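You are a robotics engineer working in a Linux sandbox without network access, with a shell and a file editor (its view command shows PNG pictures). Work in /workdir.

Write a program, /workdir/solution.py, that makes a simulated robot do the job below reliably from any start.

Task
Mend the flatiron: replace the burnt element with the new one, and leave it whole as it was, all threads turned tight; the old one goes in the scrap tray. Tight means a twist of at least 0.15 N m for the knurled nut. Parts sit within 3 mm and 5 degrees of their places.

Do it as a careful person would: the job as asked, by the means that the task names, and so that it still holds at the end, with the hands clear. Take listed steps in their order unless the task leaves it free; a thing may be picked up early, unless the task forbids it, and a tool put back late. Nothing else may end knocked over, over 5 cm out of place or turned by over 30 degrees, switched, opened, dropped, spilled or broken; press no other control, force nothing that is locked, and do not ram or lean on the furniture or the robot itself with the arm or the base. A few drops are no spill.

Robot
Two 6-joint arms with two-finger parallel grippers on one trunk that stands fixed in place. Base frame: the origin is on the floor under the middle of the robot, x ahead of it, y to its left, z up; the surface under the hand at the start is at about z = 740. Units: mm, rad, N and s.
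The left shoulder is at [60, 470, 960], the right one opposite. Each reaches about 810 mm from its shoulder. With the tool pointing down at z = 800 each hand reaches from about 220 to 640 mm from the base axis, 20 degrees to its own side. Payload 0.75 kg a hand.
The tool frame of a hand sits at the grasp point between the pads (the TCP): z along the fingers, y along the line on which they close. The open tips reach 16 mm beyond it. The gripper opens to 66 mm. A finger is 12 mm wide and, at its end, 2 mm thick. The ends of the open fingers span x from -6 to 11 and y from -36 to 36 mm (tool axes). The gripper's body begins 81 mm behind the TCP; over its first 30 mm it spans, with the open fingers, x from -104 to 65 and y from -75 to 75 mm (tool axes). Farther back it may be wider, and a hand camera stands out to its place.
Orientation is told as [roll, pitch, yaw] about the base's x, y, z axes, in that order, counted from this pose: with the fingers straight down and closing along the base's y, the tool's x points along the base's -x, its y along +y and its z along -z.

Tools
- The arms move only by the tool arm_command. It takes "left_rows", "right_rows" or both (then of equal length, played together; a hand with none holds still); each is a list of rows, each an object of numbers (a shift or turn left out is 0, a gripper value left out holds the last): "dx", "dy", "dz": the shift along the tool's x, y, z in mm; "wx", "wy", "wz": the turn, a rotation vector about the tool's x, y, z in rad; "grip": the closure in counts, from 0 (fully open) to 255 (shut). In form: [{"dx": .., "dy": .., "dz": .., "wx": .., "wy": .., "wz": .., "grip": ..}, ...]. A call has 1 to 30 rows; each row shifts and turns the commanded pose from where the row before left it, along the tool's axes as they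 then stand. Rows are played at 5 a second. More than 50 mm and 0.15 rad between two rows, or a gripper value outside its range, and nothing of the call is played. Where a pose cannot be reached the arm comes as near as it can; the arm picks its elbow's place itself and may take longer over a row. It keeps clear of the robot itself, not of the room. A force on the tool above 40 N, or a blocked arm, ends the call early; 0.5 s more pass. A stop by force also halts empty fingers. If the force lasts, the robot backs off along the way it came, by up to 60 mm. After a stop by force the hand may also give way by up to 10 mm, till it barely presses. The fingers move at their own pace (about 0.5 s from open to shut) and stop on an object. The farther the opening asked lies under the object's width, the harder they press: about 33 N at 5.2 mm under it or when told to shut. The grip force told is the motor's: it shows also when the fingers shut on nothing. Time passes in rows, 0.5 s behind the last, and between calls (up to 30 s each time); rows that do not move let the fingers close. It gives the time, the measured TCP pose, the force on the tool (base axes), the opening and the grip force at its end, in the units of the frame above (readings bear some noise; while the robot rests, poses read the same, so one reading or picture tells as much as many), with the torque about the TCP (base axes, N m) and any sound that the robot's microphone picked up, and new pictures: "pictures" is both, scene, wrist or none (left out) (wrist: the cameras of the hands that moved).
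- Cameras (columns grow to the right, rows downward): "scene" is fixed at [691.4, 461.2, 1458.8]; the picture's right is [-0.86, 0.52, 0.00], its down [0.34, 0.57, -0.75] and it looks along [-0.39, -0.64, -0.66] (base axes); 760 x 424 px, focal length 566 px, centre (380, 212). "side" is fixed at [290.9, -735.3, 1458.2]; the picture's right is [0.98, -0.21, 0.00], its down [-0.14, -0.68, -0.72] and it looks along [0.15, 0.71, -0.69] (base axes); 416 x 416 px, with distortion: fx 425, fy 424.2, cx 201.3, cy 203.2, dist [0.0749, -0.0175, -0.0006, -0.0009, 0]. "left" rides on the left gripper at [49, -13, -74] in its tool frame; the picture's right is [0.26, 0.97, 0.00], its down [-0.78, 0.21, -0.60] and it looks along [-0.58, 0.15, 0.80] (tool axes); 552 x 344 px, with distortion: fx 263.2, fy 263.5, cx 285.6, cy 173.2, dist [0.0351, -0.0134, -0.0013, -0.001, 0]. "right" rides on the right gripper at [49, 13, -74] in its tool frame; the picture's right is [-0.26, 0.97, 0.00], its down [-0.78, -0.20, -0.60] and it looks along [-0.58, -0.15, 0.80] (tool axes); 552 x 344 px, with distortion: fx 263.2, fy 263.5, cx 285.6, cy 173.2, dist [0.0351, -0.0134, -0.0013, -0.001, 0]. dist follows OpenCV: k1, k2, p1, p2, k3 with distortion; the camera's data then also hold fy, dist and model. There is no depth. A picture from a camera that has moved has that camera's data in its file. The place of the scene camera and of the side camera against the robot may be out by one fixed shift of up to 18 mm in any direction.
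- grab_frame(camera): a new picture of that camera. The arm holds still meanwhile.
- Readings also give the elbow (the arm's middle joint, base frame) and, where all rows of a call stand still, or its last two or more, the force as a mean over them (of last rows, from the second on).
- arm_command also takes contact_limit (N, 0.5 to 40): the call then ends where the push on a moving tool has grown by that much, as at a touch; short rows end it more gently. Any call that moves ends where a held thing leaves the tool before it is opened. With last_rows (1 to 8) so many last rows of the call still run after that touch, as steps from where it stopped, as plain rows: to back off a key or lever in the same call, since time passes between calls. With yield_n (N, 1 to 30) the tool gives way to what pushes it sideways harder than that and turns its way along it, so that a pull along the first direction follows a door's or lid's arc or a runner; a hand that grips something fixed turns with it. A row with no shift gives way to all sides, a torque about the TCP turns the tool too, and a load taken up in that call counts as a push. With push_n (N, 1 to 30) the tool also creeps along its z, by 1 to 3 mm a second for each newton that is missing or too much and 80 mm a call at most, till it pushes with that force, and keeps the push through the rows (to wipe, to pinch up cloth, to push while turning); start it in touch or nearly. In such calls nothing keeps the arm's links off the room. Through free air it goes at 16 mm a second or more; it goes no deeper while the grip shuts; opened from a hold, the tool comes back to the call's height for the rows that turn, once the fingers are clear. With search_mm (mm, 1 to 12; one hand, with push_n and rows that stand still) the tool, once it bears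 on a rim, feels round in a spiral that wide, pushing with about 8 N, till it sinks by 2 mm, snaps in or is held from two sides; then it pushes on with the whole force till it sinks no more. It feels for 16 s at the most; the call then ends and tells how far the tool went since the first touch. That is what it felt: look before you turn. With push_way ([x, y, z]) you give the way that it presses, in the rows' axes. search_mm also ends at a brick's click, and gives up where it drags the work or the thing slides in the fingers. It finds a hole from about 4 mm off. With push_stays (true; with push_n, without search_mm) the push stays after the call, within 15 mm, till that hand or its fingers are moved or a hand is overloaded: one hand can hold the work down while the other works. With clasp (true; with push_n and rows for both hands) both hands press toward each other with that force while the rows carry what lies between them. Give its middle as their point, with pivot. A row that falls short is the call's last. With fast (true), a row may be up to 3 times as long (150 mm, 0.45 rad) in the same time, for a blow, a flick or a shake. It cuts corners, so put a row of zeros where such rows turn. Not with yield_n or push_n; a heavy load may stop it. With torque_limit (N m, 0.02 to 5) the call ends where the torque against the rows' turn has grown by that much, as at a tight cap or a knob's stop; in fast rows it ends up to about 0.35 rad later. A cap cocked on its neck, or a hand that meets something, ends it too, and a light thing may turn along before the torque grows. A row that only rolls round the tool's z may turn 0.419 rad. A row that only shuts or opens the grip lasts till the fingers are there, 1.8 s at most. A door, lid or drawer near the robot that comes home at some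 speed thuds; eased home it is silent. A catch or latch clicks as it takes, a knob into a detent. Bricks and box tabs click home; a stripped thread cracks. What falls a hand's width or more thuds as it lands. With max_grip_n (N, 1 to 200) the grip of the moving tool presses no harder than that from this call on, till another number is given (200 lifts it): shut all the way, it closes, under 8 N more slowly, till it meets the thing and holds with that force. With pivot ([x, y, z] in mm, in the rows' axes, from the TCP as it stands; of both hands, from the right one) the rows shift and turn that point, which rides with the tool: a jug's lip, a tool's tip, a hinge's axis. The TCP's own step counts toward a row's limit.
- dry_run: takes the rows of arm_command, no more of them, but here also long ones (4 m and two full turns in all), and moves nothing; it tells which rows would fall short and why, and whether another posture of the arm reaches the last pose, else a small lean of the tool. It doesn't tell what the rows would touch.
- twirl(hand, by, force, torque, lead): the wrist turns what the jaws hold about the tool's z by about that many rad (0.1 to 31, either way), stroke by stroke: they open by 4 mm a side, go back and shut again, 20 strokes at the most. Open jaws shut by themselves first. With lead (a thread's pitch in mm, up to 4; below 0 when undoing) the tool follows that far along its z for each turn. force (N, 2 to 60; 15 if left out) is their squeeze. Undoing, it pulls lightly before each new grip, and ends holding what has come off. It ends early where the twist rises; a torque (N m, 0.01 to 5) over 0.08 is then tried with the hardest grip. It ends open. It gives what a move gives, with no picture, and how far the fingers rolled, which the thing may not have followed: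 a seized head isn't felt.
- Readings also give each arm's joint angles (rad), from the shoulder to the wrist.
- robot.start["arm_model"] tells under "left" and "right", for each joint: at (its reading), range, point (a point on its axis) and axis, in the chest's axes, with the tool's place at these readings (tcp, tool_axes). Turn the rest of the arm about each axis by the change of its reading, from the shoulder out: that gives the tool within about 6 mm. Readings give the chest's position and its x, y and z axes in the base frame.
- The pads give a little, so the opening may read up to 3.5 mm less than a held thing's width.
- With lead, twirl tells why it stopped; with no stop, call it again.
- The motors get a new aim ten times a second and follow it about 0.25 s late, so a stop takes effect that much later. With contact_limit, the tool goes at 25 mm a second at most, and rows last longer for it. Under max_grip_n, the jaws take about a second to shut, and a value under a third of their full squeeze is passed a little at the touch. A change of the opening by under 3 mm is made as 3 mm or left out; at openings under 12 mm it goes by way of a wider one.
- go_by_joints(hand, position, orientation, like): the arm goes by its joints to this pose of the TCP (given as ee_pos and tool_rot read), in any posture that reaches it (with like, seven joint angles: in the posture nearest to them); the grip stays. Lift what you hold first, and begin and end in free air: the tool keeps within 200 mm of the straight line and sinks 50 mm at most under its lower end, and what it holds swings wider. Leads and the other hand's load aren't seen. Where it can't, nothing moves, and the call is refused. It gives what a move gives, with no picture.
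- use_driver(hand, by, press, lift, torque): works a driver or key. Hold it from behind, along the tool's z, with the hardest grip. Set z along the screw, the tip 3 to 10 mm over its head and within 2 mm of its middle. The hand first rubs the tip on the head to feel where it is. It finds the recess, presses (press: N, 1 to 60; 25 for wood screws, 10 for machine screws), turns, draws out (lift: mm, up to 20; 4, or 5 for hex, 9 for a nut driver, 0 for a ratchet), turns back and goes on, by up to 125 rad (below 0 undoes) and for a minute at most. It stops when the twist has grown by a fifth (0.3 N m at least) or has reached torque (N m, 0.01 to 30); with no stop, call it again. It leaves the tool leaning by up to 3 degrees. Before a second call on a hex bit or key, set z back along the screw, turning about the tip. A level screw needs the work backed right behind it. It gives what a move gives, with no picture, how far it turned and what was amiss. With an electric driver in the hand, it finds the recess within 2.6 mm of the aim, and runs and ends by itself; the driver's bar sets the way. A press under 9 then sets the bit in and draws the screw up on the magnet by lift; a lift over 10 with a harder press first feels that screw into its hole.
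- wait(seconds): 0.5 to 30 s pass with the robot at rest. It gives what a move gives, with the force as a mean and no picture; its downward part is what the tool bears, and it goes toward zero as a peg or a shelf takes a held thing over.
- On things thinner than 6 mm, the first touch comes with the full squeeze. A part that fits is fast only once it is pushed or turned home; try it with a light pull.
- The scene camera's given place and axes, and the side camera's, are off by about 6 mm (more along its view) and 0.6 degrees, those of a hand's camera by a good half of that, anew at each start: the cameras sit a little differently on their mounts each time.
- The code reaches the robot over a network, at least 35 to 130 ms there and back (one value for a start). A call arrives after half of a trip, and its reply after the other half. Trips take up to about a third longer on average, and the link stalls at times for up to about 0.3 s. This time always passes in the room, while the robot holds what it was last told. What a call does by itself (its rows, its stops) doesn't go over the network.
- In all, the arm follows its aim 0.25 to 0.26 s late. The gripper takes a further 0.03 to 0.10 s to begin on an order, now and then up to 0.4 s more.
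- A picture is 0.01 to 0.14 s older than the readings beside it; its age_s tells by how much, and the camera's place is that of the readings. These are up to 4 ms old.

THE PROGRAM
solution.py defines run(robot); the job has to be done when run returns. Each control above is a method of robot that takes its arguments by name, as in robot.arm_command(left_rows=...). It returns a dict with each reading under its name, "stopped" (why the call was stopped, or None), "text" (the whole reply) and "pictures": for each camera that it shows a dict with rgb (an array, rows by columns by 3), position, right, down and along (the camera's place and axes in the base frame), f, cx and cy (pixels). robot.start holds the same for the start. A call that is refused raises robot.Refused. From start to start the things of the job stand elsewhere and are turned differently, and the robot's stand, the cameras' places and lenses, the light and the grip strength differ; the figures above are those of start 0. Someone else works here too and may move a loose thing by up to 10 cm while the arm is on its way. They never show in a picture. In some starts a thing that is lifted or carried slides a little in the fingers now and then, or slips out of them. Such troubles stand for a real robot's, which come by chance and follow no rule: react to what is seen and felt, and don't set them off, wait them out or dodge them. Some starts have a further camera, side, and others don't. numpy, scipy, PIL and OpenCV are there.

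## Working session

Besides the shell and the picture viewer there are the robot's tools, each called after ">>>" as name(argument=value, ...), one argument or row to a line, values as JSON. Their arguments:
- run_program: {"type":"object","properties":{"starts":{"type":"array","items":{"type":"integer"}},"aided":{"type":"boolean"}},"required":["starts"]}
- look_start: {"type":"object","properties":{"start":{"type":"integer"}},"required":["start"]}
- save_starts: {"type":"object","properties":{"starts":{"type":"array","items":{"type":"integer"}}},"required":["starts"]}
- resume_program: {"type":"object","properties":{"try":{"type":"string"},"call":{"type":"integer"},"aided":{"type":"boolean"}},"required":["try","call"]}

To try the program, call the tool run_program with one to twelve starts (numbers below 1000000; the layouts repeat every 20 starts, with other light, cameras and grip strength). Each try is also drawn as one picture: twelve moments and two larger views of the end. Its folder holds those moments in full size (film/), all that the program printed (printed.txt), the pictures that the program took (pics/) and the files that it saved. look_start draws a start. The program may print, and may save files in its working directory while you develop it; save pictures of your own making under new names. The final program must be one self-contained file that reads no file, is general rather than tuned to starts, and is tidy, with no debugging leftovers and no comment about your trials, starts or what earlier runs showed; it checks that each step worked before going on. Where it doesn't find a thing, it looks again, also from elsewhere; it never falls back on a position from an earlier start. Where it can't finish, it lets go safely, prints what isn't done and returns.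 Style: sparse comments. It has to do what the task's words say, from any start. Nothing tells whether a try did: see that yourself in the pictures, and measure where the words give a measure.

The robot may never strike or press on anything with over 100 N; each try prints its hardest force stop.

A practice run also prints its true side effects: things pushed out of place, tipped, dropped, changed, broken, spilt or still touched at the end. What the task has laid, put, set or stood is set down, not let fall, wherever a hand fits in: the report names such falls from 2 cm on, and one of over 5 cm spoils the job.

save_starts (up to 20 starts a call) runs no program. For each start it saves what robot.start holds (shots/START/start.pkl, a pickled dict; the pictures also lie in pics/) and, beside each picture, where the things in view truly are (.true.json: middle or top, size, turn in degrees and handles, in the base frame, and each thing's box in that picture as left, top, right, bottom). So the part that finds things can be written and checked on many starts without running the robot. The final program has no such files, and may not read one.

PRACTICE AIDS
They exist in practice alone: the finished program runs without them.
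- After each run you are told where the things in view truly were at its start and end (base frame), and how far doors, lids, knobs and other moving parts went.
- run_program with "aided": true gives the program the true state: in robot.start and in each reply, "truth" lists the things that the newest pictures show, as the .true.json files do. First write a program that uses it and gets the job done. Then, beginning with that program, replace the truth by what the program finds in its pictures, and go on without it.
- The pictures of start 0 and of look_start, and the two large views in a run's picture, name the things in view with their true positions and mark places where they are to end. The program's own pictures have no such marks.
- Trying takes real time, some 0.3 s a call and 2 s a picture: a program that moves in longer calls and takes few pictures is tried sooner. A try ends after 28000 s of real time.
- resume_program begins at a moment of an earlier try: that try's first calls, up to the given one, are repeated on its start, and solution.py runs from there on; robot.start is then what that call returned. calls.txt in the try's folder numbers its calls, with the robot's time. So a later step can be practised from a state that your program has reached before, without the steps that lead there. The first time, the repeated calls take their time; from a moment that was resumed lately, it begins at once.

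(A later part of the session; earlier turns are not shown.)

```bash
cd /workdir && cat dev/c_shapes.py dev/c_vision.py
```

```text
# ---------------------------------------------------------------- shapes

# How the inside of an edge differs from its outside, in the terms of View.tones.
DARK, COOL, WARM, RED, ANY = (-1, 0, 0), (0, 1, 0), (0, -1, 0), (0, 0, 1), (0, 0, 0)
PALE, DULL, METAL = (0.7, -0.3, -0.6), (-0.8, 0, -0.6), (-0.3, 1, 0)


def solid(pts, shrink=0.0):
    """Outward planes of the convex hull of the points."""
    planes = spatial.ConvexHull(np.array(pts, float)).equations
    return planes[np.unique(planes.round(3), axis=0, return_index=True)[1]] + [0, 0, 0, shrink]


def box(xs, ys, zs):
    return [(x, y, z) for x in xs for y in ys for z in zs]


def oblong(x0, x1, half, z):
    return np.array([(x0, -half, z), (x1, -half, z), (x1, half, z), (x0, half, z)], float)


def circle(x, radius, z, n=16):
    a = np.arange(n) * 2 * math.pi / n
    return np.c_[x + radius * np.cos(a), radius * np.sin(a), np.full(n, z)]


def boat(heel, nose, halves, z):
    side = np.c_[[heel, -62, -22, 2, 28, 54, 80, 105, nose], halves, np.full(9, z)]
    return np.r_[side * [1, -1, 1], side[::-1]]


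def level(pts, z):
    return np.asarray(pts) * [1, 1, 0] + UP * z


class Shape:
    """Edge points with their directions and tones, and convex solids that hide what lies behind them."""

    def __init__(self, outline, grip=None, flare=1.0):
        self.outline, self.grip = outline, grip
        self.size = np.linalg.norm(outline[:, :2], axis=1).max()
        rim = np.linspace(outline, np.roll(outline, 1, 0), 5, endpoint=False).reshape(-1, 3)
        self.footprint = level(np.concatenate([rim * flare * k for k in (1, 0.6, 0.2)]), 0)
        self.points = self.along = self.out = self.tones = np.zeros((0, 3))
        self.radius = self.wall = self.limit = np.zeros(0)
        self.solids = []

    def add(self, points, along, tone, out=None, radius=0.0, wall=0.0, limit=99.0):
        """With a radius the points are a rod's axis. Where a wall of that height faces the camera, its foot
        is the edge. The edge is sought only where the search is narrower than limit (mm)."""
        along = np.broadcast_to(unit(along), points.shape)
        out = np.cross(along, UP) if out is None else out
        self.points, self.along = np.r_[self.points, points], np.r_[self.along, along]
        self.out = np.r_[self.out, np.broadcast_to(out, points.shape)]
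        self.tones = np.r_[self.tones, np.broadcast_to(tone, points.shape)]
        self.radius = np.r_[self.radius, np.full(len(points), radius)]
        self.wall = np.r_[self.wall, np.full(len(points), wall)]
        self.limit = np.r_[self.limit, np.full(len(points), limit)]

    def line(self, a, b, tone, gap=4.0, **options):
        a, b = np.array(a, float), np.array(b, float)
        n = max(1, round(np.linalg.norm(b - a) / gap))
        self.add(a + (np.arange(n)[:, None] + 0.5) / n * (b - a), b - a, tone, **options)

    def loop(self, corners, tone, gap=4.0, **options):
        for a, b in zip(corners, np.roll(corners, -1, 0)):
            self.line(a, b, tone, gap, **options)

    def ring(self, x, radius, z, tone, n=16, **options):
        self.add(circle(x, radius, z, n), np.cross(UP, circle(0, 1, 0, n)), tone, **options)

    def rod(self, a, b, radius, tone, gap=3.0, **options):
        for side in (radius, -radius):
            self.line(a, b, tone, gap, radius=side, **options)

    def block(self, pts, low, high):
        self.solids.append(solid(np.r_[level(pts, low), level(pts, high)], 0.6))


# The parts of the iron: x runs to the nose from midway between the studs, z up from the part's foot.
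STUDS, STUD_TOP, KNOB = (77.4, -77.4), 55.0, -39.3

# Where a part is taken, where that point lies between the pads, its width and weight, and how the hand may stand.
Grip = namedtuple("Grip", "point pad width opening weight headings")
LENGTHWISE, ROUND = (0.0, math.pi), np.radians(np.arange(0, 360, 15))
BY_KNOB = Grip((KNOB, 0, 15), (2.7, 0, 8), 16.7, 34, 0.3, ROUND)
BY_RIB = Grip((3.5, 0, 17.5), (2.7, 0, 8), 11.6, 32, 4.9, LENGTHWISE)
BY_HANDLE = Grip((1.5, 0, 75), (2.7, 0, 3), 18.7, 42, 2.5, LENGTHWISE)
BY_KNURL = Grip((0, 0, 10), (0.7, 0, 9.5), 20.3, 32, 0.2, ROUND)


def sole_shape():
    s = Shape(boat(-101.5, 130, [47.3, 52.2, 53.6, 51.9, 47.4, 40.2, 30, 16.8, 1.1], 9))
    s.loop(s.outline, COOL)
    for x in STUDS:
        s.rod((x, 0, 20), (x, 0, 42), 2.65, ANY, limit=3)
        s.rod((x, 0, 43), (x, 0, 53), 2.85, ANY, 2, limit=3)
        s.block(circle(x, 2.8, 0, 6), 10, STUD_TOP)
    s.block(s.outline, 0, 9)
    for x, y, yaw in ((-45, 58, 0), (-45, -58, 0), (74, 38, -0.4), (74, -38, 0.4), (-107.5, 0, math.pi / 2)):
        s.block(apply(flat(x, y, 0, yaw), oblong(-14, 14, 3, 0)), 0, 7)  # the chocks round it
    return s


def element_shape(new):
    s = Shape(boat(-93.5, 113.4, [40.2, 43.5, 44.9, 43.4, 39, 31.5, 21, 8, 3.2], 2), BY_KNOB)
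    s.loop(s.outline, PALE if new else DULL, 3, wall=1.5)
    s.ring(KNOB, 8.9, 21, COOL if new else ANY, 20, wall=19, limit=99 if new else 3)
    for x in STUDS:
        s.ring(x, 3.3, 2, DARK if new else ANY, 12, limit=3)
    for x in np.arange(-88.5, 70, 5):
        for side in (1, -1):
            for end in (1, -1):
                s.line((x + 1.1 * end, 14 * side, 2), (x + 1.1 * end, (28 - x / 8) * side, 2), METAL if new else DARK,
                       15, out=(end, 0, 0), limit=1.6)
    s.block(s.outline, 0, 2)
    s.block(circle(KNOB, 8.5, 0, 8), 2, 21)
    return s


def plate_shape():
    s = Shape(boat(-94.2, 115, [41, 44.4, 45.8, 44.3, 39.7, 32.2, 21.6, 8.7, 2.8], 6), BY_RIB)
    s.loop(s.outline, DULL, 3, wall=5)
    s.ring(KNOB, 10, 6, ANY, limit=2)
    for x in STUDS:
        s.ring(x, 3.6, 6, DARK, 12, limit=3)
    s.loop(oblong(-22.5, 27, 5.7, 21), ANY, limit=2)
    s.block(s.outline, 0, 6)
    s.block(oblong(-22.5, 27, 5.7, 0), 6, 21)
    return s


def cover_shape():
    s = Shape(boat(-96.4, 118.8, [43, 46.8, 48.2, 46.6, 42, 34.7, 24.3, 11.2, 3], 31), BY_HANDLE, (1.08, 1.12, 1))
    s.loop(s.outline, COOL, 3)
    s.loop(oblong(-51.7, 51.7, 13.6, 35), DARK, wall=3)
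    s.rod((-26, 0, 75), (26, 0, 75), 8.6, DARK, 5)
    s.solids.append(solid(np.r_[s.outline, level(s.outline, -3) * (1.09, 1.13, 1)], 0.6))
    s.block(oblong(-48, 48, 8, 0), 68, 83)
    for x in (-42, 42):
        s.block(circle(x, 10, 0, 8), 36, 76)
    return s


def nut_shape():
    s = Shape(circle(0, 10.9, 15.7, 8), BY_KNURL)
    s.ring(0, 10.9, 15.7, WARM, 24, wall=11.5)
    s.ring(0, 3.3, 15.2, DARK, 16, limit=5)
    s.block(s.outline, 4, 15.7)
    return s


def board_shape():
    s = Shape(oblong(-310, 310, 145, 0))
    s.loop(s.outline, WARM, 8)
    return s


def tray_shape():
    s = Shape(oblong(-123.5, 123.5, 61.5, 21))
    s.loop(s.outline, RED, 6, wall=15)
    s.block(s.outline, 0, 4)
    for a, b in zip(s.outline, np.roll(s.outline, -1, 0)):
        s.block([a, b, a * (0.96, 0.92, 1), b * (0.96, 0.92, 1)], 0, 21)
    return s


def fingertips_shape():
    s = Shape(oblong(-2, 7, 33, 16))
    for side in (1, -1):
        for a, b, out, gap in (((-1.8, 33, 16), (7.2, 33, 16), (0, 0, 1), 0.9),
                               ((-13.3, 36.2, -15), (-1.8, 33, 16), (-1, 0, 0), 3.3),
                               ((7.2, 37.7, 16), (13.4, 51.3, -15), (0, side, 0), 3.3)):
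            s.line(np.multiply(a, (1, side, 1)), np.multiply(b, (1, side, 1)), DARK, gap, out=out)
    return s


def hand_points(width):
    """Points on the outside of a hand, in its tool frame."""
    w, sections = width / 2, np.array([(-2, 8, 4, 16), (-13, 14, 18, -15), (-17, 19, 32, -35)])
    sections = np.r_[np.linspace(*sections[:2], 5), np.linspace(*sections[1:], 4)[1:]]
    fingers = [box(np.linspace(x0, x1, 4), (-w - y, -w - y / 2, -w, w, w + y / 2, w + y), (z,))
               for x0, x1, y, z in sections]
    palm = box(np.linspace(-104, 65, 9), np.linspace(-75, 75, 8), (-81, -110, -140))
    return np.concatenate(fingers + [box((-20, 0, 22), np.linspace(-75, 75, 11), (-55,)), palm,
                                     box((35, 52, 70), np.linspace(-30, 30, 5), (-68,))])


FINGER = [solid(box((-3, 9), (-0.5, 4), (17,)) + box((-14, 15), (2, 20), (-15,)) + box((-20, 20), (2, 46), (-50,))),
          solid(box((-20, 22), (5, 60), (-38, -80)))]
PALM = solid(box((-104, 65), (-75, 75), (-70, -260)))


# ---------------------------------------------------------------- pictures

class View:
    """A wrist picture, its camera pose, and where both hands were."""

    def __init__(self, arm, picture, hands):
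        self.arm, self.q, self.nudge = arm, arm.q, np.zeros(6)
        self.hands = [(hand, hand.q, hand.width) for hand in hands]
        self.rgb = picture["rgb"]
        self.focal = np.array([picture["f"], picture.get("fy", picture["f"])])
        self.centre = np.array([picture["cx"], picture["cy"]]) - 0.5
        self.dist = np.array(picture.get("dist", np.zeros(5)), float)
        self.size = np.array(self.rgb.shape[1::-1])
        # Brightness, blue against red, and red against green; the last two ignore shadows.
        r, g, b = np.moveaxis(cv2.GaussianBlur(self.rgb.astype(np.float32), (0, 0), 0.7) + 12, 2, 0)
        total = r + g + b
        self.tones = np.dstack([np.sqrt(total / 191), 3 * (b - r) / total, 3 * (r - g) / total])

    @property
    def pose(self):
        return twisted(self.arm.real.fk(self.q) @ self.arm.mount, self.nudge)

    def project(self, pts):
        """Pixels of the points, how they change with the points, and which are in the picture."""
        T = self.pose
        p = (pts - T[:3, 3]) @ T[:3, :3]
        z = np.maximum(p[:, 2:], 5.0)
        n = p[:, :2] / z
        r2 = np.minimum((n ** 2).sum(1, keepdims=True), 2.0)
        k1, k2, p1, p2 = self.dist[:4]
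        gain = 1 + k1 * r2 + k2 * r2 ** 2
        uv = (n * (gain + 2 * (n @ [p2, p1])[:, None]) + r2 * [p2, p1]) * self.focal + self.centre
        J = np.concatenate([np.broadcast_to(np.eye(2), (len(n), 2, 2)), -n[:, :, None]], 2)
        J = J * (gain * self.focal / z)[:, :, None] @ T[:3, :3].T
        return uv, J, (p[:, 2] > 20) & (uv > 3).all(1) & (uv < self.size - 4).all(1)

    def rays(self, uv):
        K = np.array([[self.focal[0], 0, self.centre[0]], [0, self.focal[1], self.centre[1]], [0, 0, 1]])
        n = cv2.undistortPoints(np.asarray(uv, float).reshape(-1, 1, 2), K, self.dist).reshape(-1, 2)
        return unit(np.c_[n, np.ones(len(n))]) @ self.pose[:3, :3].T

    def clear(self, pts, things=()):
        """Which points neither the hands nor the things hide."""
        solids = [(thing.pose, planes) for thing in things for planes in thing.shape.solids]
        for hand, q, width in self.hands:
            tool = hand.real.fk(q)
            for side in (1, -1):
                finger = tool @ np.diag([1, side, 1, 1]) @ frame((0, width / 2, 0))
                solids += [(finger, planes) for planes in FINGER]
            if hand is not self.arm:
                solids.append((tool, PALM))
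        eye, free = self.pose[:3, 3], np.ones(len(pts), bool)
        for T, planes in solids:
            normals = planes[:, :3] @ T[:3, :3].T
            out = normals @ (eye - T[:3, 3]) + planes[:, 3]
            slope = (pts - eye) @ normals.T
            t = -out / np.where(np.abs(slope) < 1e-9, 1e-9, slope)
            enter, leave = np.where(slope < 0, t, 0).max(1), np.where(slope < 0, 1, t).min(1)
            free &= enter >= np.minimum(leave, 1)
        return free

    def sample(self, uv):
        uv = uv.astype(np.float32)
        return cv2.remap(self.tones, uv[..., 0], uv[..., 1], cv2.INTER_LINEAR, borderMode=cv2.BORDER_REPLICATE)

    def edges(self, thing, things, reach):
        """For the visible edge points of a thing: their step in tone across the edge, every half pixel."""
        shape, T = thing.shape, thing.pose
        pts, along, out = apply(T, shape.points), shape.along @ T[:3, :3].T, shape.out @ T[:3, :3].T
        sight = pts - self.pose[:3, 3]
        aside = shape.radius[:, None] * unit(np.cross(along, sight) + 1e-9)
        down = np.outer(shape.wall * ((sight * out).sum(1) < 0), -T[:3, 2])
        pts, out = pts + aside + down, np.where(aside.any(1, keepdims=True), aside, out)
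        uv, J, ok = self.project(pts)
        ok &= self.clear(pts, things) & (shape.limit * np.linalg.norm(J[:, 0], axis=1) > reach)
        index = np.flatnonzero(ok)
        if len(index) == 0:
            return None
        pts, uv, J, tone = pts[ok], uv[ok], J[ok], shape.tones[ok]
        along, out = (np.einsum("nij,nj->ni", J, v[ok]) for v in (along, out))
        along = unit(along)
        normal = along[:, ::-1] * [1, -1]
        normal *= np.where((normal * out).sum(1, keepdims=True) < 0, -1, 1)
        steps = np.arange(-2 * reach - 2, 2 * reach + 3) / 2
        line = uv[:, None] + steps[:, None] * normal[:, None]
        profile = sum(self.sample(line + k * along[:, None]) for k in (-1, 0, 1)) / 3
        step = profile[:, :-2] - profile[:, 2:]
        signed = np.einsum("nsc,nc->ns", step, tone)
        response = np.where(tone.any(1, keepdims=True), signed, np.linalg.norm(step, axis=2))
        return index, pts, np.einsum("ni,nij->nj", normal, J), steps[1:-1], response

    def match(self, thing, things, reach):
        """Edge points, their pixel shift per mm, the way to the edge found nearby, and its weight."""
        found = self.edges(thing, things, reach)
        if found is None:
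            return np.zeros(0, int), np.zeros((0, 3)), np.zeros((0, 3)), np.zeros(0), np.zeros(0)
        index, pts, gain, steps, response = found
        left, mid, right = response[:, :-2], response[:, 1:-1], response[:, 2:]
        strength = np.maximum(mid - 0.012, 0)
        strength = strength / (strength + 0.04) * ((mid >= left) & (mid > right))
        best = np.arange(len(mid)), (strength * np.exp(-2 * (steps[1:-1] / reach) ** 2)).argmax(1)
        bend = np.maximum(2 * mid - left - right, 1e-6)[best]
        miss = steps[1:-1][best[1]] + np.clip((right - left)[best] / bend, -1, 1) / 4
        return index, pts, gain, miss, strength[best]


class Thing:
    """A shape at a pose; spread says how far (mm, rad) a fit may take it from where it was expected."""

    def __init__(self, name, shape, pose=None):
        self.name, self.shape, self.pose = name, shape, pose
        self.score = self.seen = 0


def lever(gain, pts, T):
    return np.concatenate([gain, np.cross(pts - T[:3, 3], gain)], -1)


VIEW_SPREAD, STEADY = spread(0.35, 0.35, 0.08, 0.08), 0.01
ARM_SPREAD = np.r_[np.radians([1.2, 1.2, 1.2, 3, 3, 4]), spread(5, 3, 0.5, 0.5), spread(0.3, 0.3, 0.35, 0.35)]


def adjust(views, free, scene=(), reaches=(6, 4, 3, 2, 2, 1.5, 1.5), marks=None, arms=(), loose=1.0):
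    """Fits the things in free (thing: spread) and the cameras to the pictures, and with arms their errors too."""
    things, scene = list(free), list({*scene, *free})
    nv, size = len(views), 6 * (len(views) + len(free))
    priors = [thing.pose for thing in things]
    sigma = np.concatenate([np.outer(np.broadcast_to(loose, nv), VIEW_SPREAD).ravel()] + [free[t] for t in things]
                           + [ARM_SPREAD] * len(arms))
    for reach in reaches:
        H, g = np.zeros((size, size)), np.zeros(size)
        poses = [view.pose for view in views]
        for k, thing in enumerate(things):
            hits, seen = np.zeros((2, nv))
            for i, view in enumerate(views):
                _, pts, gain, miss, weight = view.match(thing, scene, reach)
                hits[i], seen[i] = ((weight > 0.15) & (np.abs(miss) < 0.9)).sum(), len(pts)
                weight = weight / (1 + (miss / (0.3 * reach)) ** 2) ** 2 / max(0.6, 0.3 * reach) ** 2
                J = np.c_[-lever(gain, pts, poses[i]), lever(gain, pts, thing.pose)]
                cols = np.r_[6 * i:6 * i + 6, 6 * (nv + k):6 * (nv + k) + 6]
                H[np.ix_(cols, cols)] += J.T * weight @ J
                g[cols] += J.T @ (weight * miss)
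            thing.seen = seen.sum()
            thing.score = (hits / (seen + 30)).sum() / max((seen / (seen + 30)).sum(), 1e-6)
        if marks:
            marks.add(H, g, views, reach)
        B = np.eye(size, len(sigma))
        for i, (view, T) in enumerate(zip(views, poses)):
            if view.arm in arms:
                at = size + 18 * arms.index(view.arm)
                B[6 * i:6 * i + 6, at:at + 18] = view.arm.sway(view.q, T[:3, 3])
        now = np.concatenate([view.nudge for view in views]
                             + [twist(t.pose, p) for t, p in zip(things, priors)]
                             + [arm.errors - arm.expected for arm in arms])
        d = np.linalg.solve(B.T @ H @ B + np.diag(sigma ** -2), B.T @ g - now / sigma ** 2)
        for i, view in enumerate(views):
            view.nudge = view.nudge + d[6 * i:6 * i + 6]
        for k, thing in enumerate(things):
            thing.pose = twisted(thing.pose, d[6 * (nv + k):6 * (nv + k) + 6])
        for arm, e in zip(arms, d[size:].reshape(-1, 18)):
            arm.calibrate(arm.errors + e)
        if marks:
            marks.follow((B @ d)[:6 * nv])


class Marks:
    """Spots of texture that several pictures share."""

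    def __init__(self, views):
        sift, found = cv2.SIFT_create(nfeatures=1000, contrastThreshold=0.012), []
        for view in views:
            keys, text = sift.detectAndCompute(cv2.cvtColor(view.rgb, cv2.COLOR_RGB2GRAY), None)
            if len(keys) < 8:
                found.append((np.zeros((0, 2)), np.zeros((0, 3)), np.zeros((0, 128))))
                continue
            uv = np.array([key.pt for key in keys]) - 0.25
            rays = view.rays(uv)
            ok = view.clear(view.pose[:3, 3] + 500 * rays)
            found.append((uv[ok], rays[ok], np.sqrt(text / text.sum(1, keepdims=True))[ok]))
        first = np.cumsum([0] + [len(f[0]) for f in found])
        links = [first[[i, j]] + pair for i in range(len(views)) for j in range(i)
                 for pair in self.pairs(views[i], views[j], found[i], found[j])]
        if len(links) < 60:
            raise Trouble("the pictures share too little texture to calibrate the arms")
        graph = sparse.coo_matrix((np.ones(len(links)), np.array(links).T), (first[-1],) * 2)
        track = sparse.csgraph.connected_components(graph, directed=False)[1]
        owner = np.repeat(np.arange(len(views)), np.diff(first))
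        uv, rays = (np.concatenate([f[k] for f in found]) for k in (0, 1))
        eyes = np.array([view.pose[:3, 3] for view in views])[owner]
        seen, points = [], []
        for label in np.flatnonzero(np.bincount(track) > 1):
            k = np.flatnonzero(track == label)
            across = np.eye(3) - rays[k, :, None] * rays[k, None]
            if len(set(owner[k])) == len(k) and np.linalg.eigvalsh(across.mean(0))[0] > 0.004:
                point = np.linalg.solve(across.sum(0), np.einsum("nij,nj->i", across, eyes[k]))
                if ((point - eyes[k]) * rays[k]).sum(1).min() > 60:
                    seen += [(owner[m], len(points), m) for m in k]
                    points.append(point)
        self.view, self.point, keep = np.array(seen).T
        self.uv, self.points = uv[keep], np.array(points)

    @staticmethod
    def pairs(a, b, found_a, found_b):
        (_, rays_a, text_a), (_, rays_b, text_b) = found_a, found_b
        if min(len(rays_a), len(rays_b)) < 12:
            return []
        A, B = a.pose, b.pose
        gap = np.sqrt(np.maximum(2 - 2 * text_a @ text_b.T, 0))
        j, two = gap.argmin(1), np.partition(gap, 1, axis=1)
        i = np.flatnonzero((two[:, 0] < 0.8 * two[:, 1]) & (gap.argmin(0)[j] == np.arange(len(j))))
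        across = np.cross(rays_a[i], rays_b[j[i]])
        i = i[np.abs(across @ (A - B)[:3, 3]) < 60 * np.linalg.norm(across, axis=1)]
        if len(i) < 12:
            return []
        p, q = rays_a[i] @ A[:3, :3], rays_b[j[i]] @ B[:3, :3]
        good = cv2.findEssentialMat(p[:, :2] / p[:, 2:], q[:, :2] / q[:, 2:], np.eye(3), cv2.RANSAC, 0.999, 0.004)[1]
        i = i[good.ravel() > 0] if good is not None else i[:0]
        return np.c_[i, j[i]] if len(i) >= 10 else []

    def add(self, H, g, views, reach):
        """Adds what the marks say about the cameras, with the marks themselves solved for."""
        n, size = len(self.points), 6 * len(views)
        own, pull, mixed = np.tile(1e-5 * np.eye(3), (n, 1, 1)), np.zeros((n, 3)), np.zeros((n, 3, size))
        for i, view in enumerate(views):
            rows = self.view == i
            k, cols = self.point[rows], slice(6 * i, 6 * i + 6)
            uv, J, _ = view.project(self.points[k])
            miss = self.uv[rows] - uv
            error = np.linalg.norm(miss, axis=1)
            weight = (1 / (1 + (error / (0.5 * reach)) ** 2) / max(0.6, 0.1 * reach) ** 2)[:, None, None]
            C = -lever(J, self.points[k, None], view.pose)
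            H[cols, cols] += np.einsum("nai,naj->ij", weight * C, C)
            g[cols] += np.einsum("nai,na->i", weight * C, miss)
            own[k] += np.einsum("nai,naj->nij", weight * J, J)
            pull[k] += np.einsum("nai,na->ni", weight * J, miss)
            mixed[k, :, cols] = np.einsum("nai,naj->nij", weight * J, C)
        self.drift, self.give = np.linalg.solve(own, pull[..., None])[..., 0], np.linalg.solve(own, mixed)
        H[:size, :size] -= mixed.reshape(-1, size).T @ self.give.reshape(-1, size)
        g[:size] -= mixed.reshape(-1, size).T @ self.drift.ravel()

    def follow(self, moves):
        self.points = self.points + self.drift - self.give @ moves


def contour(shape):
    """Points on the shape's outline, their outward directions, its tones, and which tone each point has."""
    use = (np.abs(shape.points[:, 2] - shape.outline[0, 2]) < 4.5) & (shape.limit > 4) & shape.tones.any(1)
    tones, kinds = np.unique(shape.tones[use], axis=0, return_inverse=True)
    return shape.points[use], shape.out[use], tones, kinds.ravel()


def evidence(views, tones, centre, axis, z):
    """For each tone, a map of the way in which the pictures show edges of that tone at height z."""
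    grid = np.stack(np.meshgrid(centre[0] + axis, centre[1] + axis, [z], indexing="ij"), -1).reshape(-1, 3)
    field, weight = np.zeros((len(tones), len(axis), len(axis), 2), np.float32), 0.5
    for view in views:
        uv, _, ok = view.project(grid)
        ok[ok] = view.clear(grid[ok])
        ok = ndimage.binary_erosion(ok.reshape(len(axis), -1), iterations=3)
        plan = cv2.GaussianBlur(view.sample(uv.reshape(len(axis), -1, 2)), (0, 0), 0.9)
        for f, tone in zip(field, tones):
            slope = np.stack(np.gradient(plan @ tone), -1)
            f -= slope / (np.linalg.norm(slope, axis=2, keepdims=True) + 0.025) * ok[..., None]
        weight = weight + ok[..., None]
    return (field / weight).astype(np.float32)


def lying(views, shape, centre, radius, foot, yaws, count=3):
    """Level poses within radius of centre at which the pictures show the shape's outline, best first."""
    pts, out, tones, kinds = contour(shape)
    cell = 1.0 if shape.size < 30 else 2.0 if shape.size < 200 else 3.0
    half, n = math.ceil(shape.size / cell) + 1, math.ceil(radius / cell)
    field = evidence(views, tones, centre, np.arange(-n - half, n + half + 1) * cell, foot + shape.outline[0, 2])
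    scores = np.zeros((len(yaws), 2 * n + 1, 2 * n + 1), np.float32)
    for score, yaw in zip(scores, yaws):
        R = rot((0, 0, yaw))
        for kind, f in enumerate(field):
            template = np.zeros((2 * half + 1, 2 * half + 1, 2), np.float32)
            cells = np.round(pts[kinds == kind] @ R[:2].T / cell).astype(int) + half
            np.add.at(template, tuple(cells.T), out[kinds == kind] @ R[:2].T)
            score += cv2.matchTemplate(f, template, cv2.TM_CCORR)
    best, poses = scores.max(0), []
    for _ in range(count):
        i, j = np.unravel_index(best.argmax(), best.shape)
        yaw = yaws[scores[:, i, j].argmax()]
        poses.append(flat(centre[0] + (i - n) * cell, centre[1] + (j - n) * cell, foot, yaw))
        best[max(0, i - 6):i + 7, max(0, j - 6):j + 7] = -np.inf
    return poses


def leaning(views, shape, centre, radius, floor, yaws, count=12):
    """The same for poses that are tilted or raised, as after a fall, on a grid of 4 mm."""
    pts, out, tones, kinds = contour(shape)
    half, n, rise = math.ceil(shape.size / 4) + 4, math.ceil(radius / 4), 18
    axis = np.arange(-n - half, n + half + 0.5, 0.5) * 4
    field = np.stack([evidence(views, tones, centre, axis, floor + 4 * k) for k in range(rise + 28)], 3)
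    field = np.moveaxis(ndimage.gaussian_filter(field, (0, 0.8, 0.8, 0, 0))[:, ::2, ::2], 4, 1).copy()
    found, few = [], slice(None, None, math.ceil(len(pts) / 60))
    for yaw, pitch, roll in itertools.product(yaws, np.arange(-0.5, 0.51, 0.1), np.arange(-1, 1.01, 0.2)):
        R = rot((0, 0, yaw)) @ rot((0, pitch, 0)) @ rot((roll, 0, 0))
        turned = pts[few] @ R.T
        low = turned[:, 2].min()
        cells = np.round((turned - UP * low) / 4).astype(int) + [half, half, 0]
        if cells[:, 2].max() < 28:
            score = sum(a * f[0, i:i + 2 * n + 1, j:j + 2 * n + 1, k:k + rise]
                        + b * f[1, i:i + 2 * n + 1, j:j + 2 * n + 1, k:k + rise]
                        for (i, j, k), (a, b), f in
                        zip(cells, (out[few] @ R[:2].T).tolist(), (field[kind] for kind in kinds[few])))
            at = 4 * (np.array(np.unravel_index(score.argmax(), score.shape)) - [n, n, 0])
            found.append((score.max(), frame(at + np.r_[centre[:2], floor - low], R)))
    poses = []
    for _, T in sorted(found, key=lambda f: -f[0]):
        if len(poses) < count and all(apart(T, P) @ np.r_[1, 80] > 20 for P in poses):
            poses.append(T)
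    return poses
```

```bash
cd /workdir && cat dev/d_bench.py dev/g_run.py; ls -la dev/*.py | sort -k6,8 | tail -8; ls -la tmp | sort -k6,8 | tail -8
```

```text
# ---------------------------------------------------------------- the bench

SURFACE, CRUISE = 740.0, 130.0
EVERY_WAY = np.radians(np.arange(0, 360, 2.5))
CHOCKS = frame((24.5, -60, 0))  # where the board holds the iron
RESTING = spread(5, 1.5, 0.3, 4)
WIDE = (16, 12, 8, 6, 4, 3, 2, 2, 1.5, 1.5)
# Survey of the left hand, mirrored for the right: x and y looked at, heading, pitch, roll.
SURVEY = ((440, 220, 0.5, 0.1, -0.25), (440, 100, -0.2, -0.15, 0.0), (450, 0, -0.8, 0.4, 0.0),
          (420, 60, -1.05, 0.1, 0.3), (400, -20, -1.7, 0.35, -0.2), (420, 150, -2.3, -0.1, 0.2),
          (420, 200, -1.5, 0.0, 0.0))


class Bench:
    """What is known of the things on the board, and the means to look at them and move among them."""

    def __init__(self, robot):
        self.robot = robot
        self.arms = [Arm(robot, "left"), Arm(robot, "right")]
        self.board, self.tray = Thing("board", board_shape()), Thing("scrap tray", tray_shape())
        self.sole, self.plate = Thing("sole", sole_shape()), Thing("pressure plate", plate_shape())
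        self.old, self.new = Thing("burnt element", element_shape(False)), Thing("new element", element_shape(True))
        self.cover = Thing("cover", cover_shape())
        self.nuts = [Thing(name, nut_shape()) for name in ("front nut", "rear nut")]

    @property
    def scene(self):
        things = [self.tray, self.sole, self.old, self.new, self.plate, self.cover, *self.nuts]
        return [thing for thing in things if thing.pose is not None]

    @property
    def floor(self):
        return SURFACE + 12 if self.board.pose is None else self.board.pose[2, 3]

    def other(self, arm):
        return self.arms[1 - self.arms.index(arm)]

    def sunk(self, pts, margin, but=None):
        """How far the deepest point lies under the top of the board or of a thing within margin of it."""
        depth = self.floor - pts[:, 2].min()
        for thing in self.scene:
            local = apply(inv(thing.pose), pts)
            for planes in thing.shape.solids if thing is not but else ():
                out = local @ planes[:, :3].T + planes[:, 3]
                over = out[:, np.abs(planes[:, 2]) < 0.9].max(1) < margin
                depth = max(depth, -out[over, planes[:, 2].argmax()].min(initial=1e3))
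        return depth

    def travel(self, arm, goal):
        """Goes up, across and down, so that the hand and its load pass over everything."""
        start, pts, low = arm.pose, hand_points(arm.width), self.floor + 20
        if arm.load:
            pts = np.r_[pts, apply(arm.hold, arm.load.shape.footprint)]
        way = [between(start, goal, s) for s in np.linspace(0, 1, 25)]
        top = low + 22 + self.sunk(np.concatenate([apply(raised(T, low - T[2, 3]), pts) for T in way]), 15, arm.load)
        if not arm.load:
            top = max(top, self.floor + CRUISE)
        up, over = (arm.eased(raised(T, top - T[2, 3])) if T[2, 3] < top - 4 else T for T in (start, goal))
        stops = [up, over, goal]
        q, p = arm.real.ik(up, arm.q), arm.real.ik(over, arm.resting)
        if q is not None and p is not None and abs(q[5] - p[5]) > 2:
            stops.insert(1, frame(between(up, over, 0.5)[:3, 3], arm.real.fk((q + p) / 2)[:3, :3]))
        for before, stop in zip([start] + stops, stops):
            if stop is not before:
                arm.move(stop, 20 if arm.load else 35)

    def make_way(self, arm):
        """Sends the other arm to its rest."""
        other = self.other(arm)
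        if apart(other.pose, other.rest)[0] > 60:
            self.travel(other, other.rest)

    def snap(self, arm):
        picture = self.robot.grab_frame(camera=arm.side)["pictures"][arm.side]
        arm.tell(camera_pose(picture) @ inv(arm.told_mount))
        return View(arm, picture, self.arms)

    @staticmethod
    def viewpoint(arm, point, distance, heading, pitch=0.0, roll=0.0):
        """The pose from which the camera sees the point just over the gap between the fingers."""
        T = hand_pose(point, heading, pitch, roll)
        return T @ frame(-arm.mount[:3, 3] - distance * unit((-0.45, 0.12 * arm.outward, 0.88)))

    def look(self, arm, point, distance, headings):
        """Pictures of a point, one for each heading from which the arm can see it."""
        views = []
        for heading in headings:
            poses = (self.viewpoint(arm, point, distance, heading, pitch) for pitch in np.arange(0, 0.9, 0.1))
            pose = next((T for T in (raised(T, max(0, self.floor + CRUISE - T[2, 3])) for T in poses)
                         if arm.reaches(T)), None)
            if pose is not None:
                self.make_way(arm)
                self.travel(arm, pose)
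                if arm.width < 60 and not arm.load:
                    arm.grip(66)
                views.append(self.snap(arm))
        return views

    def search(self, thing, views, centre, radius, feet, yaws=EVERY_WAY, room=RESTING, loose=STEADY, finder=lying):
        """Sets the thing to the pose near centre that suits the pictures best, if any suits them well."""
        poses = [T for foot in feet for T in finder(views, thing.shape, centre, radius, foot, yaws)]
        others = [other for other in self.scene if other is not thing]
        trials = [Thing(thing.name, thing.shape, T) for T in poses + [thing.pose] * (thing.pose is not None)]
        for trial in trials:
            adjust(views, {trial: room}, others, WIDE[2:], loose=loose)
            for view in views:
                view.nudge = np.zeros(6)
        near = lambda a, b: a.pose is not None and np.hypot(*(a.pose - b.pose)[:2, 3]) < 15
        taken = [other for other in others if not near(thing, other) and other.shape.grip]
        trials = [trial for trial in trials if trial.seen > min(0.4 * len(thing.shape.points), 90)
                  and not any(near(trial, other) for other in taken)]
        best = max(trials, key=lambda trial: trial.score, default=None)
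        if best is None or best.score < 0.5:
            return False
        thing.pose, thing.score = best.pose, best.score
        return True

    def fit_camera(self, arm, views):
        """Finds the camera's place on the hand from the fingers, which alone stay sharp in the mean picture."""
        mean = copy.copy(views[0])
        mean.tones, mean.hands = np.mean([view.tones for view in views], 0), []
        tool = arm.real.fk(mean.q)
        trials = [Thing("fingertips", fingertips_shape(), tool @ frame(d))
                  for d in itertools.product((0, -6, 6), repeat=3)]
        for trial in trials:
            adjust([mean], {trial: spread(5, 5, 0.35, 0.35)}, reaches=(30, 25, 20, 15, 12, 10, 8, 6, 5, 4, 3, 2, 2),
                   loose=STEADY)
        tips = max(trials, key=lambda trial: trial.score)
        if tips.score < 0.7:
            raise Trouble(f"the {arm.side} camera does not show its fingers")
        arm.expected[12:] = twist(inv(tips.pose) @ tool, np.eye(4))
        arm.calibrate(arm.expected.copy())

    def refine(self, views, marks):
        """Fits the errors of both arms together with the things that are known to lie level."""
        flats = [thing for thing in (self.board, self.cover, self.new) if thing.pose is not None]
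        for thing in flats:
            thing.pose = flat(*thing.pose[:3, 3], yaw_of(thing.pose))
        adjust(views, {thing: spread(5, 5, 0.02, 2) for thing in flats}, self.scene,
               (8, 6, 4, 3, 2, 2, 1.5, 1.5, 1.5), marks, self.arms)

    def survey(self, aside, distance):
        """Calibrates both arms by what their cameras share, and finds everything."""
        views = []
        for thing in (self.board, *self.scene):
            thing.pose = None
        for arm in self.arms:
            arm.calibrate(np.zeros(18))
            self.make_way(arm)
            arm.grip(66)
            own, s = [], arm.outward
            for x, y, heading, pitch, roll in SURVEY:
                point = (x + aside[0], y * s + aside[1], SURFACE)
                self.travel(arm, arm.eased(self.viewpoint(arm, point, distance, heading * s, pitch, roll * s)))
                own.append(self.snap(arm))
            self.fit_camera(arm, own)
            views += own
        adjust(views, {}, reaches=(60, 40, 25, 15, 10, 6, 4, 3, 2, 1.5), marks=Marks(views), arms=self.arms)
        if not any(self.search(self.cover, views, (450, 0), 300, [SURFACE + 22 + dz], room=spread(5, 8, 1, 4), loose=3)
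                   for dz in (0, 14, -14)):
            raise Trouble("the iron was not found")
        middle = self.cover.pose[:3, 3]
        for arm in self.arms[::-1]:
            views += self.look(arm, middle + UP * 30, 200, arm.bearing(middle) + arm.outward * np.array([0.6, -0.6]))
        marks = Marks(views)
        self.refine(views, marks)
        floor, yaw = self.cover.pose[2, 3] - 10, yaw_of(self.cover.pose)
        self.board.pose = self.cover.pose @ inv(CHOCKS) @ frame((0, 0, -10))
        self.search(self.board, views, middle, 130, [floor], [yaw], spread(10, 3, 1, 3), 1)
        self.search(self.new, views, middle, 350, [floor + 10], room=spread(5, 5, 1, 4), loose=1)
        self.search(self.tray, views, middle, 350, [floor], EVERY_WAY[:72], spread(5, 3, 1, 4), 2)
        self.refine(views, marks)
        if self.board.score < 0.4:
            raise Trouble("the board was not found")


def run(robot):
    job = Job(robot)
    steps = job.steps()
    for k, (_, step) in enumerate(steps):
        try:
            job.persist(step)
        except Exception as trouble:
            job.give_up()
            print(f"Gave up: {trouble}. Not done: {'; '.join(text for text, _ in steps[k:])}.")
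            return
    print("The flatiron is mended.")
-rw-r--r-- 1 agent agent   308 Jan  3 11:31 dev/sub.py
-rw-r--r-- 1 agent agent  9349 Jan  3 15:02 dev/d_bench.py
-rw-r--r-- 1 agent agent  6307 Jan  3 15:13 dev/devlog.py
-rw-r--r-- 1 agent agent 10029 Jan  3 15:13 dev/b_arm.py
-rw-r--r-- 1 agent agent  4606 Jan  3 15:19 dev/a_geom.py
-rw-r--r-- 1 agent agent 17473 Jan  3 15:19 dev/c_vision.py
-rw-r--r-- 1 agent agent 28690 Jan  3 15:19 dev/f_job.py
-rw-r--r-- 1 agent agent  8281 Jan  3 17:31 dev/c_shapes.py
-rw-r--r--  1 agent agent      766 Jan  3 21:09 s7.py
-rw-r--r--  1 agent agent  1393414 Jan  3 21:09 a.png
-rw-r--r--  1 agent agent     1959 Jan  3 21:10 s8.py
-rw-r--r--  1 agent agent     2461 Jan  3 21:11 s9.py
-rw-r--r--  1 agent agent      912 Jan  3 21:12 o0
-rw-r--r--  1 agent agent      907 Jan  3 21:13 o1
-rw-r--r--  1 agent agent     1999 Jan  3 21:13 s10.py
drwxr-xr-x  2 agent agent     4096 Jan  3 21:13 .
```

```bash
cd /workdir && sed -n 1,330p dev/f_job.py
```

```text
# ---------------------------------------------------------------- the job

HELD, STANDING = spread(3, 2, 3, 2), spread(3, 0.7, 0.1, 1.5)
# Offsets that are tried in turn where a part will not go over the studs.
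PROBES = ((0, 0), (0, 0), (1.3, 0), (-1.3, 0), (0, 1.3), (0, -1.3), (1.3, 1.3), (-1.3, -1.3), (1.3, -1.3), (-1.3, 1.3))
# How far a part may have sunk and swung between the pads.
SLIDES = list(itertools.product((0, 4, 8), (0, 0.07, -0.07, 0.15, -0.15)))
STROKE, THREAD = 1.2, 6.0
SNUG, TIGHT = 0.12, 0.27  # N m as read, with the wrist's own friction
# Room on the board (x, y, yaw) for the nuts and, beside the iron, for the big parts.
POCKETS = [(x, y, yaw) for x, y in ((154, -120), (-112, -14), (108, -124)) for yaw in LENGTHWISE]
LANE = [(-204, 72, 0), (-135, 72, 0), (-45, 50, 0), (36, 72, 0), (66, 58, -0.45), (96, 46, -0.85)]
EXTRA_TRIP = 0.4


def grasp(grip, heading, pitch):
    """The pose of the hand in the frame of the part."""
    return hand_pose(grip.point, heading, pitch) @ inv(frame(grip.pad))


def arrange(poses):
    for thing, pose in poses.items():
        thing.pose = pose


def backed(T, distance):
    return T @ frame((0, 0, -distance))


class Job(Bench):
    def __init__(self, robot):
        super().__init__(robot)
        self.seats = {self.old: frame(10 * UP), self.new: frame(10 * UP), self.plate: frame(12 * UP),
                      self.cover: frame(10 * UP), **{nut: frame((x, 0, 42)) for nut, x in zip(self.nuts, STUDS)}}
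        self.fitted = set(self.seats) - {self.new}
        self.undone = {nut: 0.0 for nut in self.nuts}  # in turns, of 1 mm each
        self.screwed = set(self.nuts)
        self.parking, self.scrapped = {}, False

    # -------- knowing where things are

    def restack(self, measured):
        """Carries a measurement of one part of the iron over to the others."""
        if measured in self.fitted and measured not in self.nuts:
            T = measured.pose @ inv(self.seats[measured])
            self.sole.pose = flat(*T[:3, 3], yaw_of(T))
        for part in self.fitted - {measured}:
            part.pose = self.sole.pose @ self.seats[part]

    def offset(self, thing):
        """How far its holes lie beside the studs, and how high above its seat."""
        holes = [(0, 0, 0)] if thing in self.nuts else [(x, 0, 0) for x in STUDS]
        miss = apply(inv(self.sole.pose @ self.seats[thing]) @ thing.pose, holes) - holes
        return np.linalg.norm(miss[:, :2], axis=1).max(), miss[:, 2].max()

    def hunt(self, thing, arm):
        """Looks at a thing's place from two sides, then from all round, then over the whole board."""
        small = thing in self.nuts
        yaws = [yaw_of(self.sole.pose)] if small else EVERY_WAY
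        last, views = self.sole.pose if thing.pose is None else thing.pose, []
        point, feet = np.r_[last[:2, 3], self.floor + 25], self.floor + np.r_[0, 10, 22, -11, 45]
        if thing.pose is not None:
            views += self.look(arm, point, 170 if small else 220, arm.bearing(point) + arm.outward * np.r_[0.6, -0.6])
            if views and self.search(thing, views, point, 110, [last[2, 3]], yaws):
                return True
        seek = partial(self.search, thing, views, room=spread(5, 8, 8, 4))
        for points, turns in (([point], (-0.7, 0, 0.7)),
                              (apply(self.board.pose, box((-200, 0, 200), (-70, 90), (0,))), (0,))):
            for hand in (arm, self.other(arm)):
                for spot in points:
                    views += self.look(hand, spot, 300, hand.bearing(spot) + np.array(turns))
            if seek(np.mean(points, 0), 200 if small and len(points) == 1 else 330, feet, yaws):
                return True
            fallen = ((90, yaw_of(last) + np.arange(-0.7, 0.71, 0.07)), (140, EVERY_WAY[::2]))
            if not small and any(seek(point, radius, [self.floor], ways, finder=leaning) for radius, ways in fallen):
                return True
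        return False

    def locate(self, thing, arm):
        if not self.hunt(thing, arm):
            raise Trouble(f"the {thing.name} was not found")
        if thing in self.seats:
            side, height = self.offset(thing)
            (self.fitted.add if side < 7 and height < 10 else self.fitted.discard)(thing)
            self.restack(thing)

    def refit(self, views, free, loose=STEADY, starts=None):
        """Follows small changes; the first of the things must show well, else all is left as it was."""
        first, results = next(iter(free)), []
        before = {thing: thing.pose for thing in free}
        tries = [(T, WIDE[3:]) for T in starts or [first.pose]] + [(first.pose, WIDE)]
        for k, (start, reaches) in enumerate(tries):
            arrange({**before, first: start})
            for view in views:
                view.nudge = np.zeros(6)
            adjust(views, free, self.scene, reaches, loose=loose)
            results.append((first.score * (first.seen > 12) - 0.03 * (k > 0), {thing: thing.pose for thing in free}))
        first.score, poses = max(results, key=lambda result: result[0])
        arrange(poses if first.score > 0.45 else before)
        return first.score > 0.45

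    def check_iron(self, arm):
        if not self.refit([self.snap(arm)], {self.cover: STANDING}):
            self.locate(self.cover, arm)
            raise Slip("the iron has moved")
        self.restack(self.cover)

    @staticmethod
    def feel(arm, thing=None):
        thing = thing or arm.load
        if abs(arm.width - thing.shape.grip.width) > 3 or arm.squeeze < 3:
            raise Slip(f"the {thing.name} is not properly between the fingers")

    def gauge(self, arm, watchers=()):
        """Measures how the load sits in the hand; with the other hand's views, against the sole too."""
        self.feel(arm)
        thing, views = arm.load, [self.snap(arm), *watchers]
        pivot = arm.pose @ frame(apply(arm.hold, thing.shape.grip.point))
        starts = [raised(pivot @ frame(R=rot((0, swing, 0))) @ inv(pivot) @ thing.pose, -dz) for dz, swing in SLIDES]
        room = spread(1.5, 0.7, 1, 0.01) if thing in self.nuts else HELD
        free = {thing: room, self.sole: STANDING} if watchers else {thing: room}
        seen = self.refit(views, free, [STEADY] + [3] * len(watchers), starts)
        arm.hold = inv(arm.pose) @ thing.pose
        self.restack(self.sole)
        return seen

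    def inspect(self, arm, watchers=()):
        if not self.gauge(arm, watchers):
            raise Slip(f"the {arm.load.name} has shifted in the hand")

    # -------- choosing arms, grasps and places

    def suits(self, arm, hand, thing):
        if not (arm.reaches(hand) and arm.reaches(raised(hand, 55), arm.STRETCHED + 0.04)):
            return False
        pts = hand_points(thing.shape.grip.opening)
        return self.sunk(np.r_[apply(hand, pts), apply(backed(hand, 25), pts)], 3, thing) < 0

    @staticmethod
    def strain(arm, thing, heading):
        """A small cost for reaching far and for turning the wrist far."""
        place = thing.pose[:3, 3]
        turn = wrap(yaw_of(thing.pose) + heading - arm.bearing(place))
        return 1e-4 * np.linalg.norm(place - arm.shoulder) + 0.01 * turn ** 2

    def burden(self, arm, hand, thing):
        """A cost for a straight elbow and for a shoulder near its strength; infinite where the hand cannot be."""
        if not self.suits(arm, hand, thing):
            return math.inf
        q = arm.real.ik(hand, arm.resting)
        return max(0, 0.95 - q[2]) + 5 * max(0, arm.moment(q, thing.shape.grip.weight) + 1.3 - arm.STRENGTH) ** 2

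    def plan(self, thing, goals):
        """The easiest way to bring the thing to one of the goals: its cost, arm, grasp and goal."""
        grip, best = thing.shape.grip, (math.inf, None, None, None)
        ways = [(pitch + pitch ** 2 + 0.1 * abs(math.sin(turn)) + self.strain(arm, thing, turn), arm, turn, pitch)
                for arm in self.arms for turn in grip.headings for pitch in np.arange(0, 1.1, 0.07)]
        for lean, arm, *way in sorted(ways, key=lambda way: way[0]):
            G = grasp(grip, *way)
            here = self.burden(arm, thing.pose @ G, thing) if lean < best[0] else math.inf
            for goal in goals if lean + here < best[0] else ():
                cost = lean + max(here, self.burden(arm, goal @ G, thing))
                if cost < best[0]:
                    best = cost, arm, G, goal
        return best

    def free(self, thing, spot, margin):
        pts = apply(spot, thing.shape.footprint + UP)
        on_board = (np.abs(apply(inv(self.board.pose), pts)[:, :2]) < (315 - margin, 155 - margin)).all()
        return on_board and self.sunk(pts, margin, thing) < 0

    def bays(self, thing, holder=None):
        """The free places nearest to those set aside for such things; those that had to shift least come first."""
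        spots, wishes = {}, POCKETS if thing in self.nuts else LANE
        for dx, dy in sorted(itertools.product(range(-150, 151, 6), repeat=2), key=np.linalg.norm):
            for k, (x, y, yaw) in enumerate(wishes):
                T = self.board.pose @ flat(x + dx, y + dy, 0, yaw)
                if (k not in spots and self.free(thing, T, 9)
                        and (holder is None or self.suits(holder, T @ inv(holder.hold), thing))):
                    spots[k] = T
            if len(spots) == len(wishes) or (spots and math.hypot(dx, dy) > 40):
                break
        return list(spots.values())

    def tray_bays(self):
        middle = flat(*self.tray.pose[:2, 3], self.floor + 4, yaw_of(self.tray.pose))
        return [middle @ flat(0, 0, 0, yaw) @ frame((-10, 0, 0)) for yaw in LENGTHWISE]

    def in_tray(self, pose):
        return (np.abs((inv(self.tray.pose) @ pose)[:2, 3]) < (60, 30)).all()

    def imagine(self, thing, spots):
        """Supposes the thing at each spot to which it can be brought, and gives the cost of that."""
        before = thing.pose
        for cost, spot in [(self.plan(thing, [spot])[0], spot) for spot in spots]:
            if cost < math.inf:
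                thing.pose = spot
                yield cost
        thing.pose = before

    def route(self, thing, goals):
        """The cost of reaching the goals, and the goals of the first trip: a stop where the other arm has to go on."""
        cost = self.plan(thing, goals)[0]
        if cost < math.inf:
            return cost, goals
        return min(((first + self.plan(thing, goals)[0] + EXTRA_TRIP, [thing.pose])
                    for first in self.imagine(thing, self.bays(thing))),
                   key=lambda way: way[0], default=(cost, goals))

    def last_trip(self):
        """The cost of scrapping the burnt element late, which it takes where the plate waits in the tray."""
        if not self.in_tray(self.plate.pose):
            return 0
        before = {part: part.pose for part in (self.cover, self.plate, self.new)}
        arrange({part: self.sole.pose @ self.seats[part] for part in before})
        cost = self.route(self.old, self.tray_bays())[0] + EXTRA_TRIP
        arrange(before)
        return cost

    def allot(self, parts, limit):
        """The least cost, under the limit, of laying the parts aside, and the places for that."""
        if not parts:
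            return self.last_trip(), {}
        part, best = parts[0], (math.inf, {})
        if part is self.old and not self.in_tray(self.plate.pose):
            spots = self.tray_bays()
        else:
            spots = self.bays(part) + self.tray_bays() * (part is self.plate)
        for cost in self.imagine(part, spots):
            rest, places = self.allot(parts[1:], limit - cost) if cost < limit else best
            if cost + rest < limit:
                limit = cost + rest
                best = limit, {part: part.pose, **places}
        return best

    def share_lane(self, first):
        """Chooses where this part and those under it wait."""
        parts = [self.cover, self.plate, self.old]
        self.parking.update(self.allot(parts[parts.index(first):], math.inf)[1])

    def places(self, part):
        """Where a part is to wait; the choice is made anew if that place can no longer be used."""
        spot = self.parking[part]
        if not ((self.in_tray(spot) or self.free(part, spot, 4)) and self.plan(part, [spot])[1]):
            self.share_lane(part)
        return self.tray_bays() if self.in_tray(self.parking[part]) else [self.parking[part]]

    # -------- handling

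    def approach(self, arm, thing, G):
        """Brings the open fingers round the thing, and checks on the way that it is still there."""
        self.make_way(arm)
        self.travel(arm, backed(thing.pose @ G, 45))
        arm.grip(thing.shape.grip.opening)
        if not self.refit([self.snap(arm)], {thing: spread(2, 0.3, 0.1, 0.7)}):
            raise Slip(f"the {thing.name} has moved")
        self.restack(thing)
        arm.settle(backed(thing.pose @ G, 26), 1.0, 3.0, 3)
        arm.move(backed(thing.pose @ G, 6), 8)
        arm.settle(thing.pose @ G, 1.2, 1.3, 3)

    def clasp(self, arm, thing):
        arm.grip(0)
        hold = inv(arm.pose) @ thing.pose
        self.feel(arm, thing)
        arm.load, arm.hold = thing, shifted(hold, (0, -apply(hold, thing.shape.grip.point)[1], 0))

    def lift(self, arm):
        """Raises the load; off the studs in stages, so that a jammed part does not take the iron along."""
        thing, low = arm.load, arm.pose
        if thing in self.fitted:
            rise = self.sole.pose[2, 3] + STUD_TOP + 12 - thing.pose[2, 3]
            for height in np.linspace(0, rise, 2 + int(max(rise, 0) / 16))[1:]:
                for step, stir in ((8, 0), (1, 2)):
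                    arm.move(raised(low, height), step, False, stir)
                    if arm.pose[2, 3] > low[2, 3] + height - 9:
                        break
                else:
                    raise Slip(f"the {thing.name} jams on the studs")
            self.fitted.remove(thing)
        else:
            arm.move(raised(low, 25), 8)
        self.gauge(arm)

    def release(self, arm):
        thing, arm.load = arm.load, None
        arm.grip(thing.shape.grip.opening if thing else 40)
        arm.move(arm.eased(backed(arm.pose, 45)), 12)

    def set_down(self, arm, goal):
        thing = arm.load
        over = lambda height: arm.eased(raised(goal, height) @ inv(arm.hold))
        self.travel(arm, over(35))
        if self.in_tray(goal):
            if not self.refit([self.snap(arm)], {self.tray: spread(3, 0.3, 0.1, 1)}):
                self.locate(self.tray, arm)
            goal = min(self.tray_bays(), key=lambda T: apart(T, goal)[1])
            self.travel(arm, over(35))
        self.gauge(arm)
        arm.settle(over(9), 1.5, 2.5, 3)
        arm.move(over(-4), 4, free=False)
        self.feel(arm)
        if thing.pose[2, 3] > goal[2, 3] + 10:
            raise Slip(f"something lies under the {thing.name}")
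        self.release(arm)
        thing.pose = goal
        if not self.refit([self.snap(arm)], {thing: spread(2, 0.3, 0.1, 1)}):
            self.locate(thing, arm)
        if apart(thing.pose, goal)[0] > 15:
            raise Slip(f"the {thing.name} does not lie where it was put")

    def put_aside(self, arm):
        """Sets the load down where this hand can take it again."""
        thing, spot = arm.load, self.parking.get(arm.load)
        cost = lambda T: self.burden(arm, T @ inv(arm.hold), thing) + apart(T, thing.pose) @ np.r_[0.002, 0.2]
        if spot is None or cost(spot) == math.inf:
            below = raised(thing.pose, self.sunk(apply(thing.pose, thing.shape.footprint), 0, thing))
            spot = min(self.bays(thing, arm), key=cost, default=below)
        self.set_down(arm, spot)

    def watch(self, arm):
        """Pictures from two sides by the other hand, from as near to the studs as the hands allow."""
        eye, views = self.other(arm), []
        held = spatial.cKDTree(np.concatenate([apply(raised(arm.pose, dz), hand_points(30)) for dz in (20, -20, -55)]))
        middle = apply(self.sole.pose, (10, 0, 40))
        point = middle + unit(level(eye.shoulder - middle, 0)) * 20
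        for side in (0.55, -0.55):
            poses = (eye.eased(self.viewpoint(eye, point, distance, eye.bearing(point) + side * eye.outward, 0.4))
```

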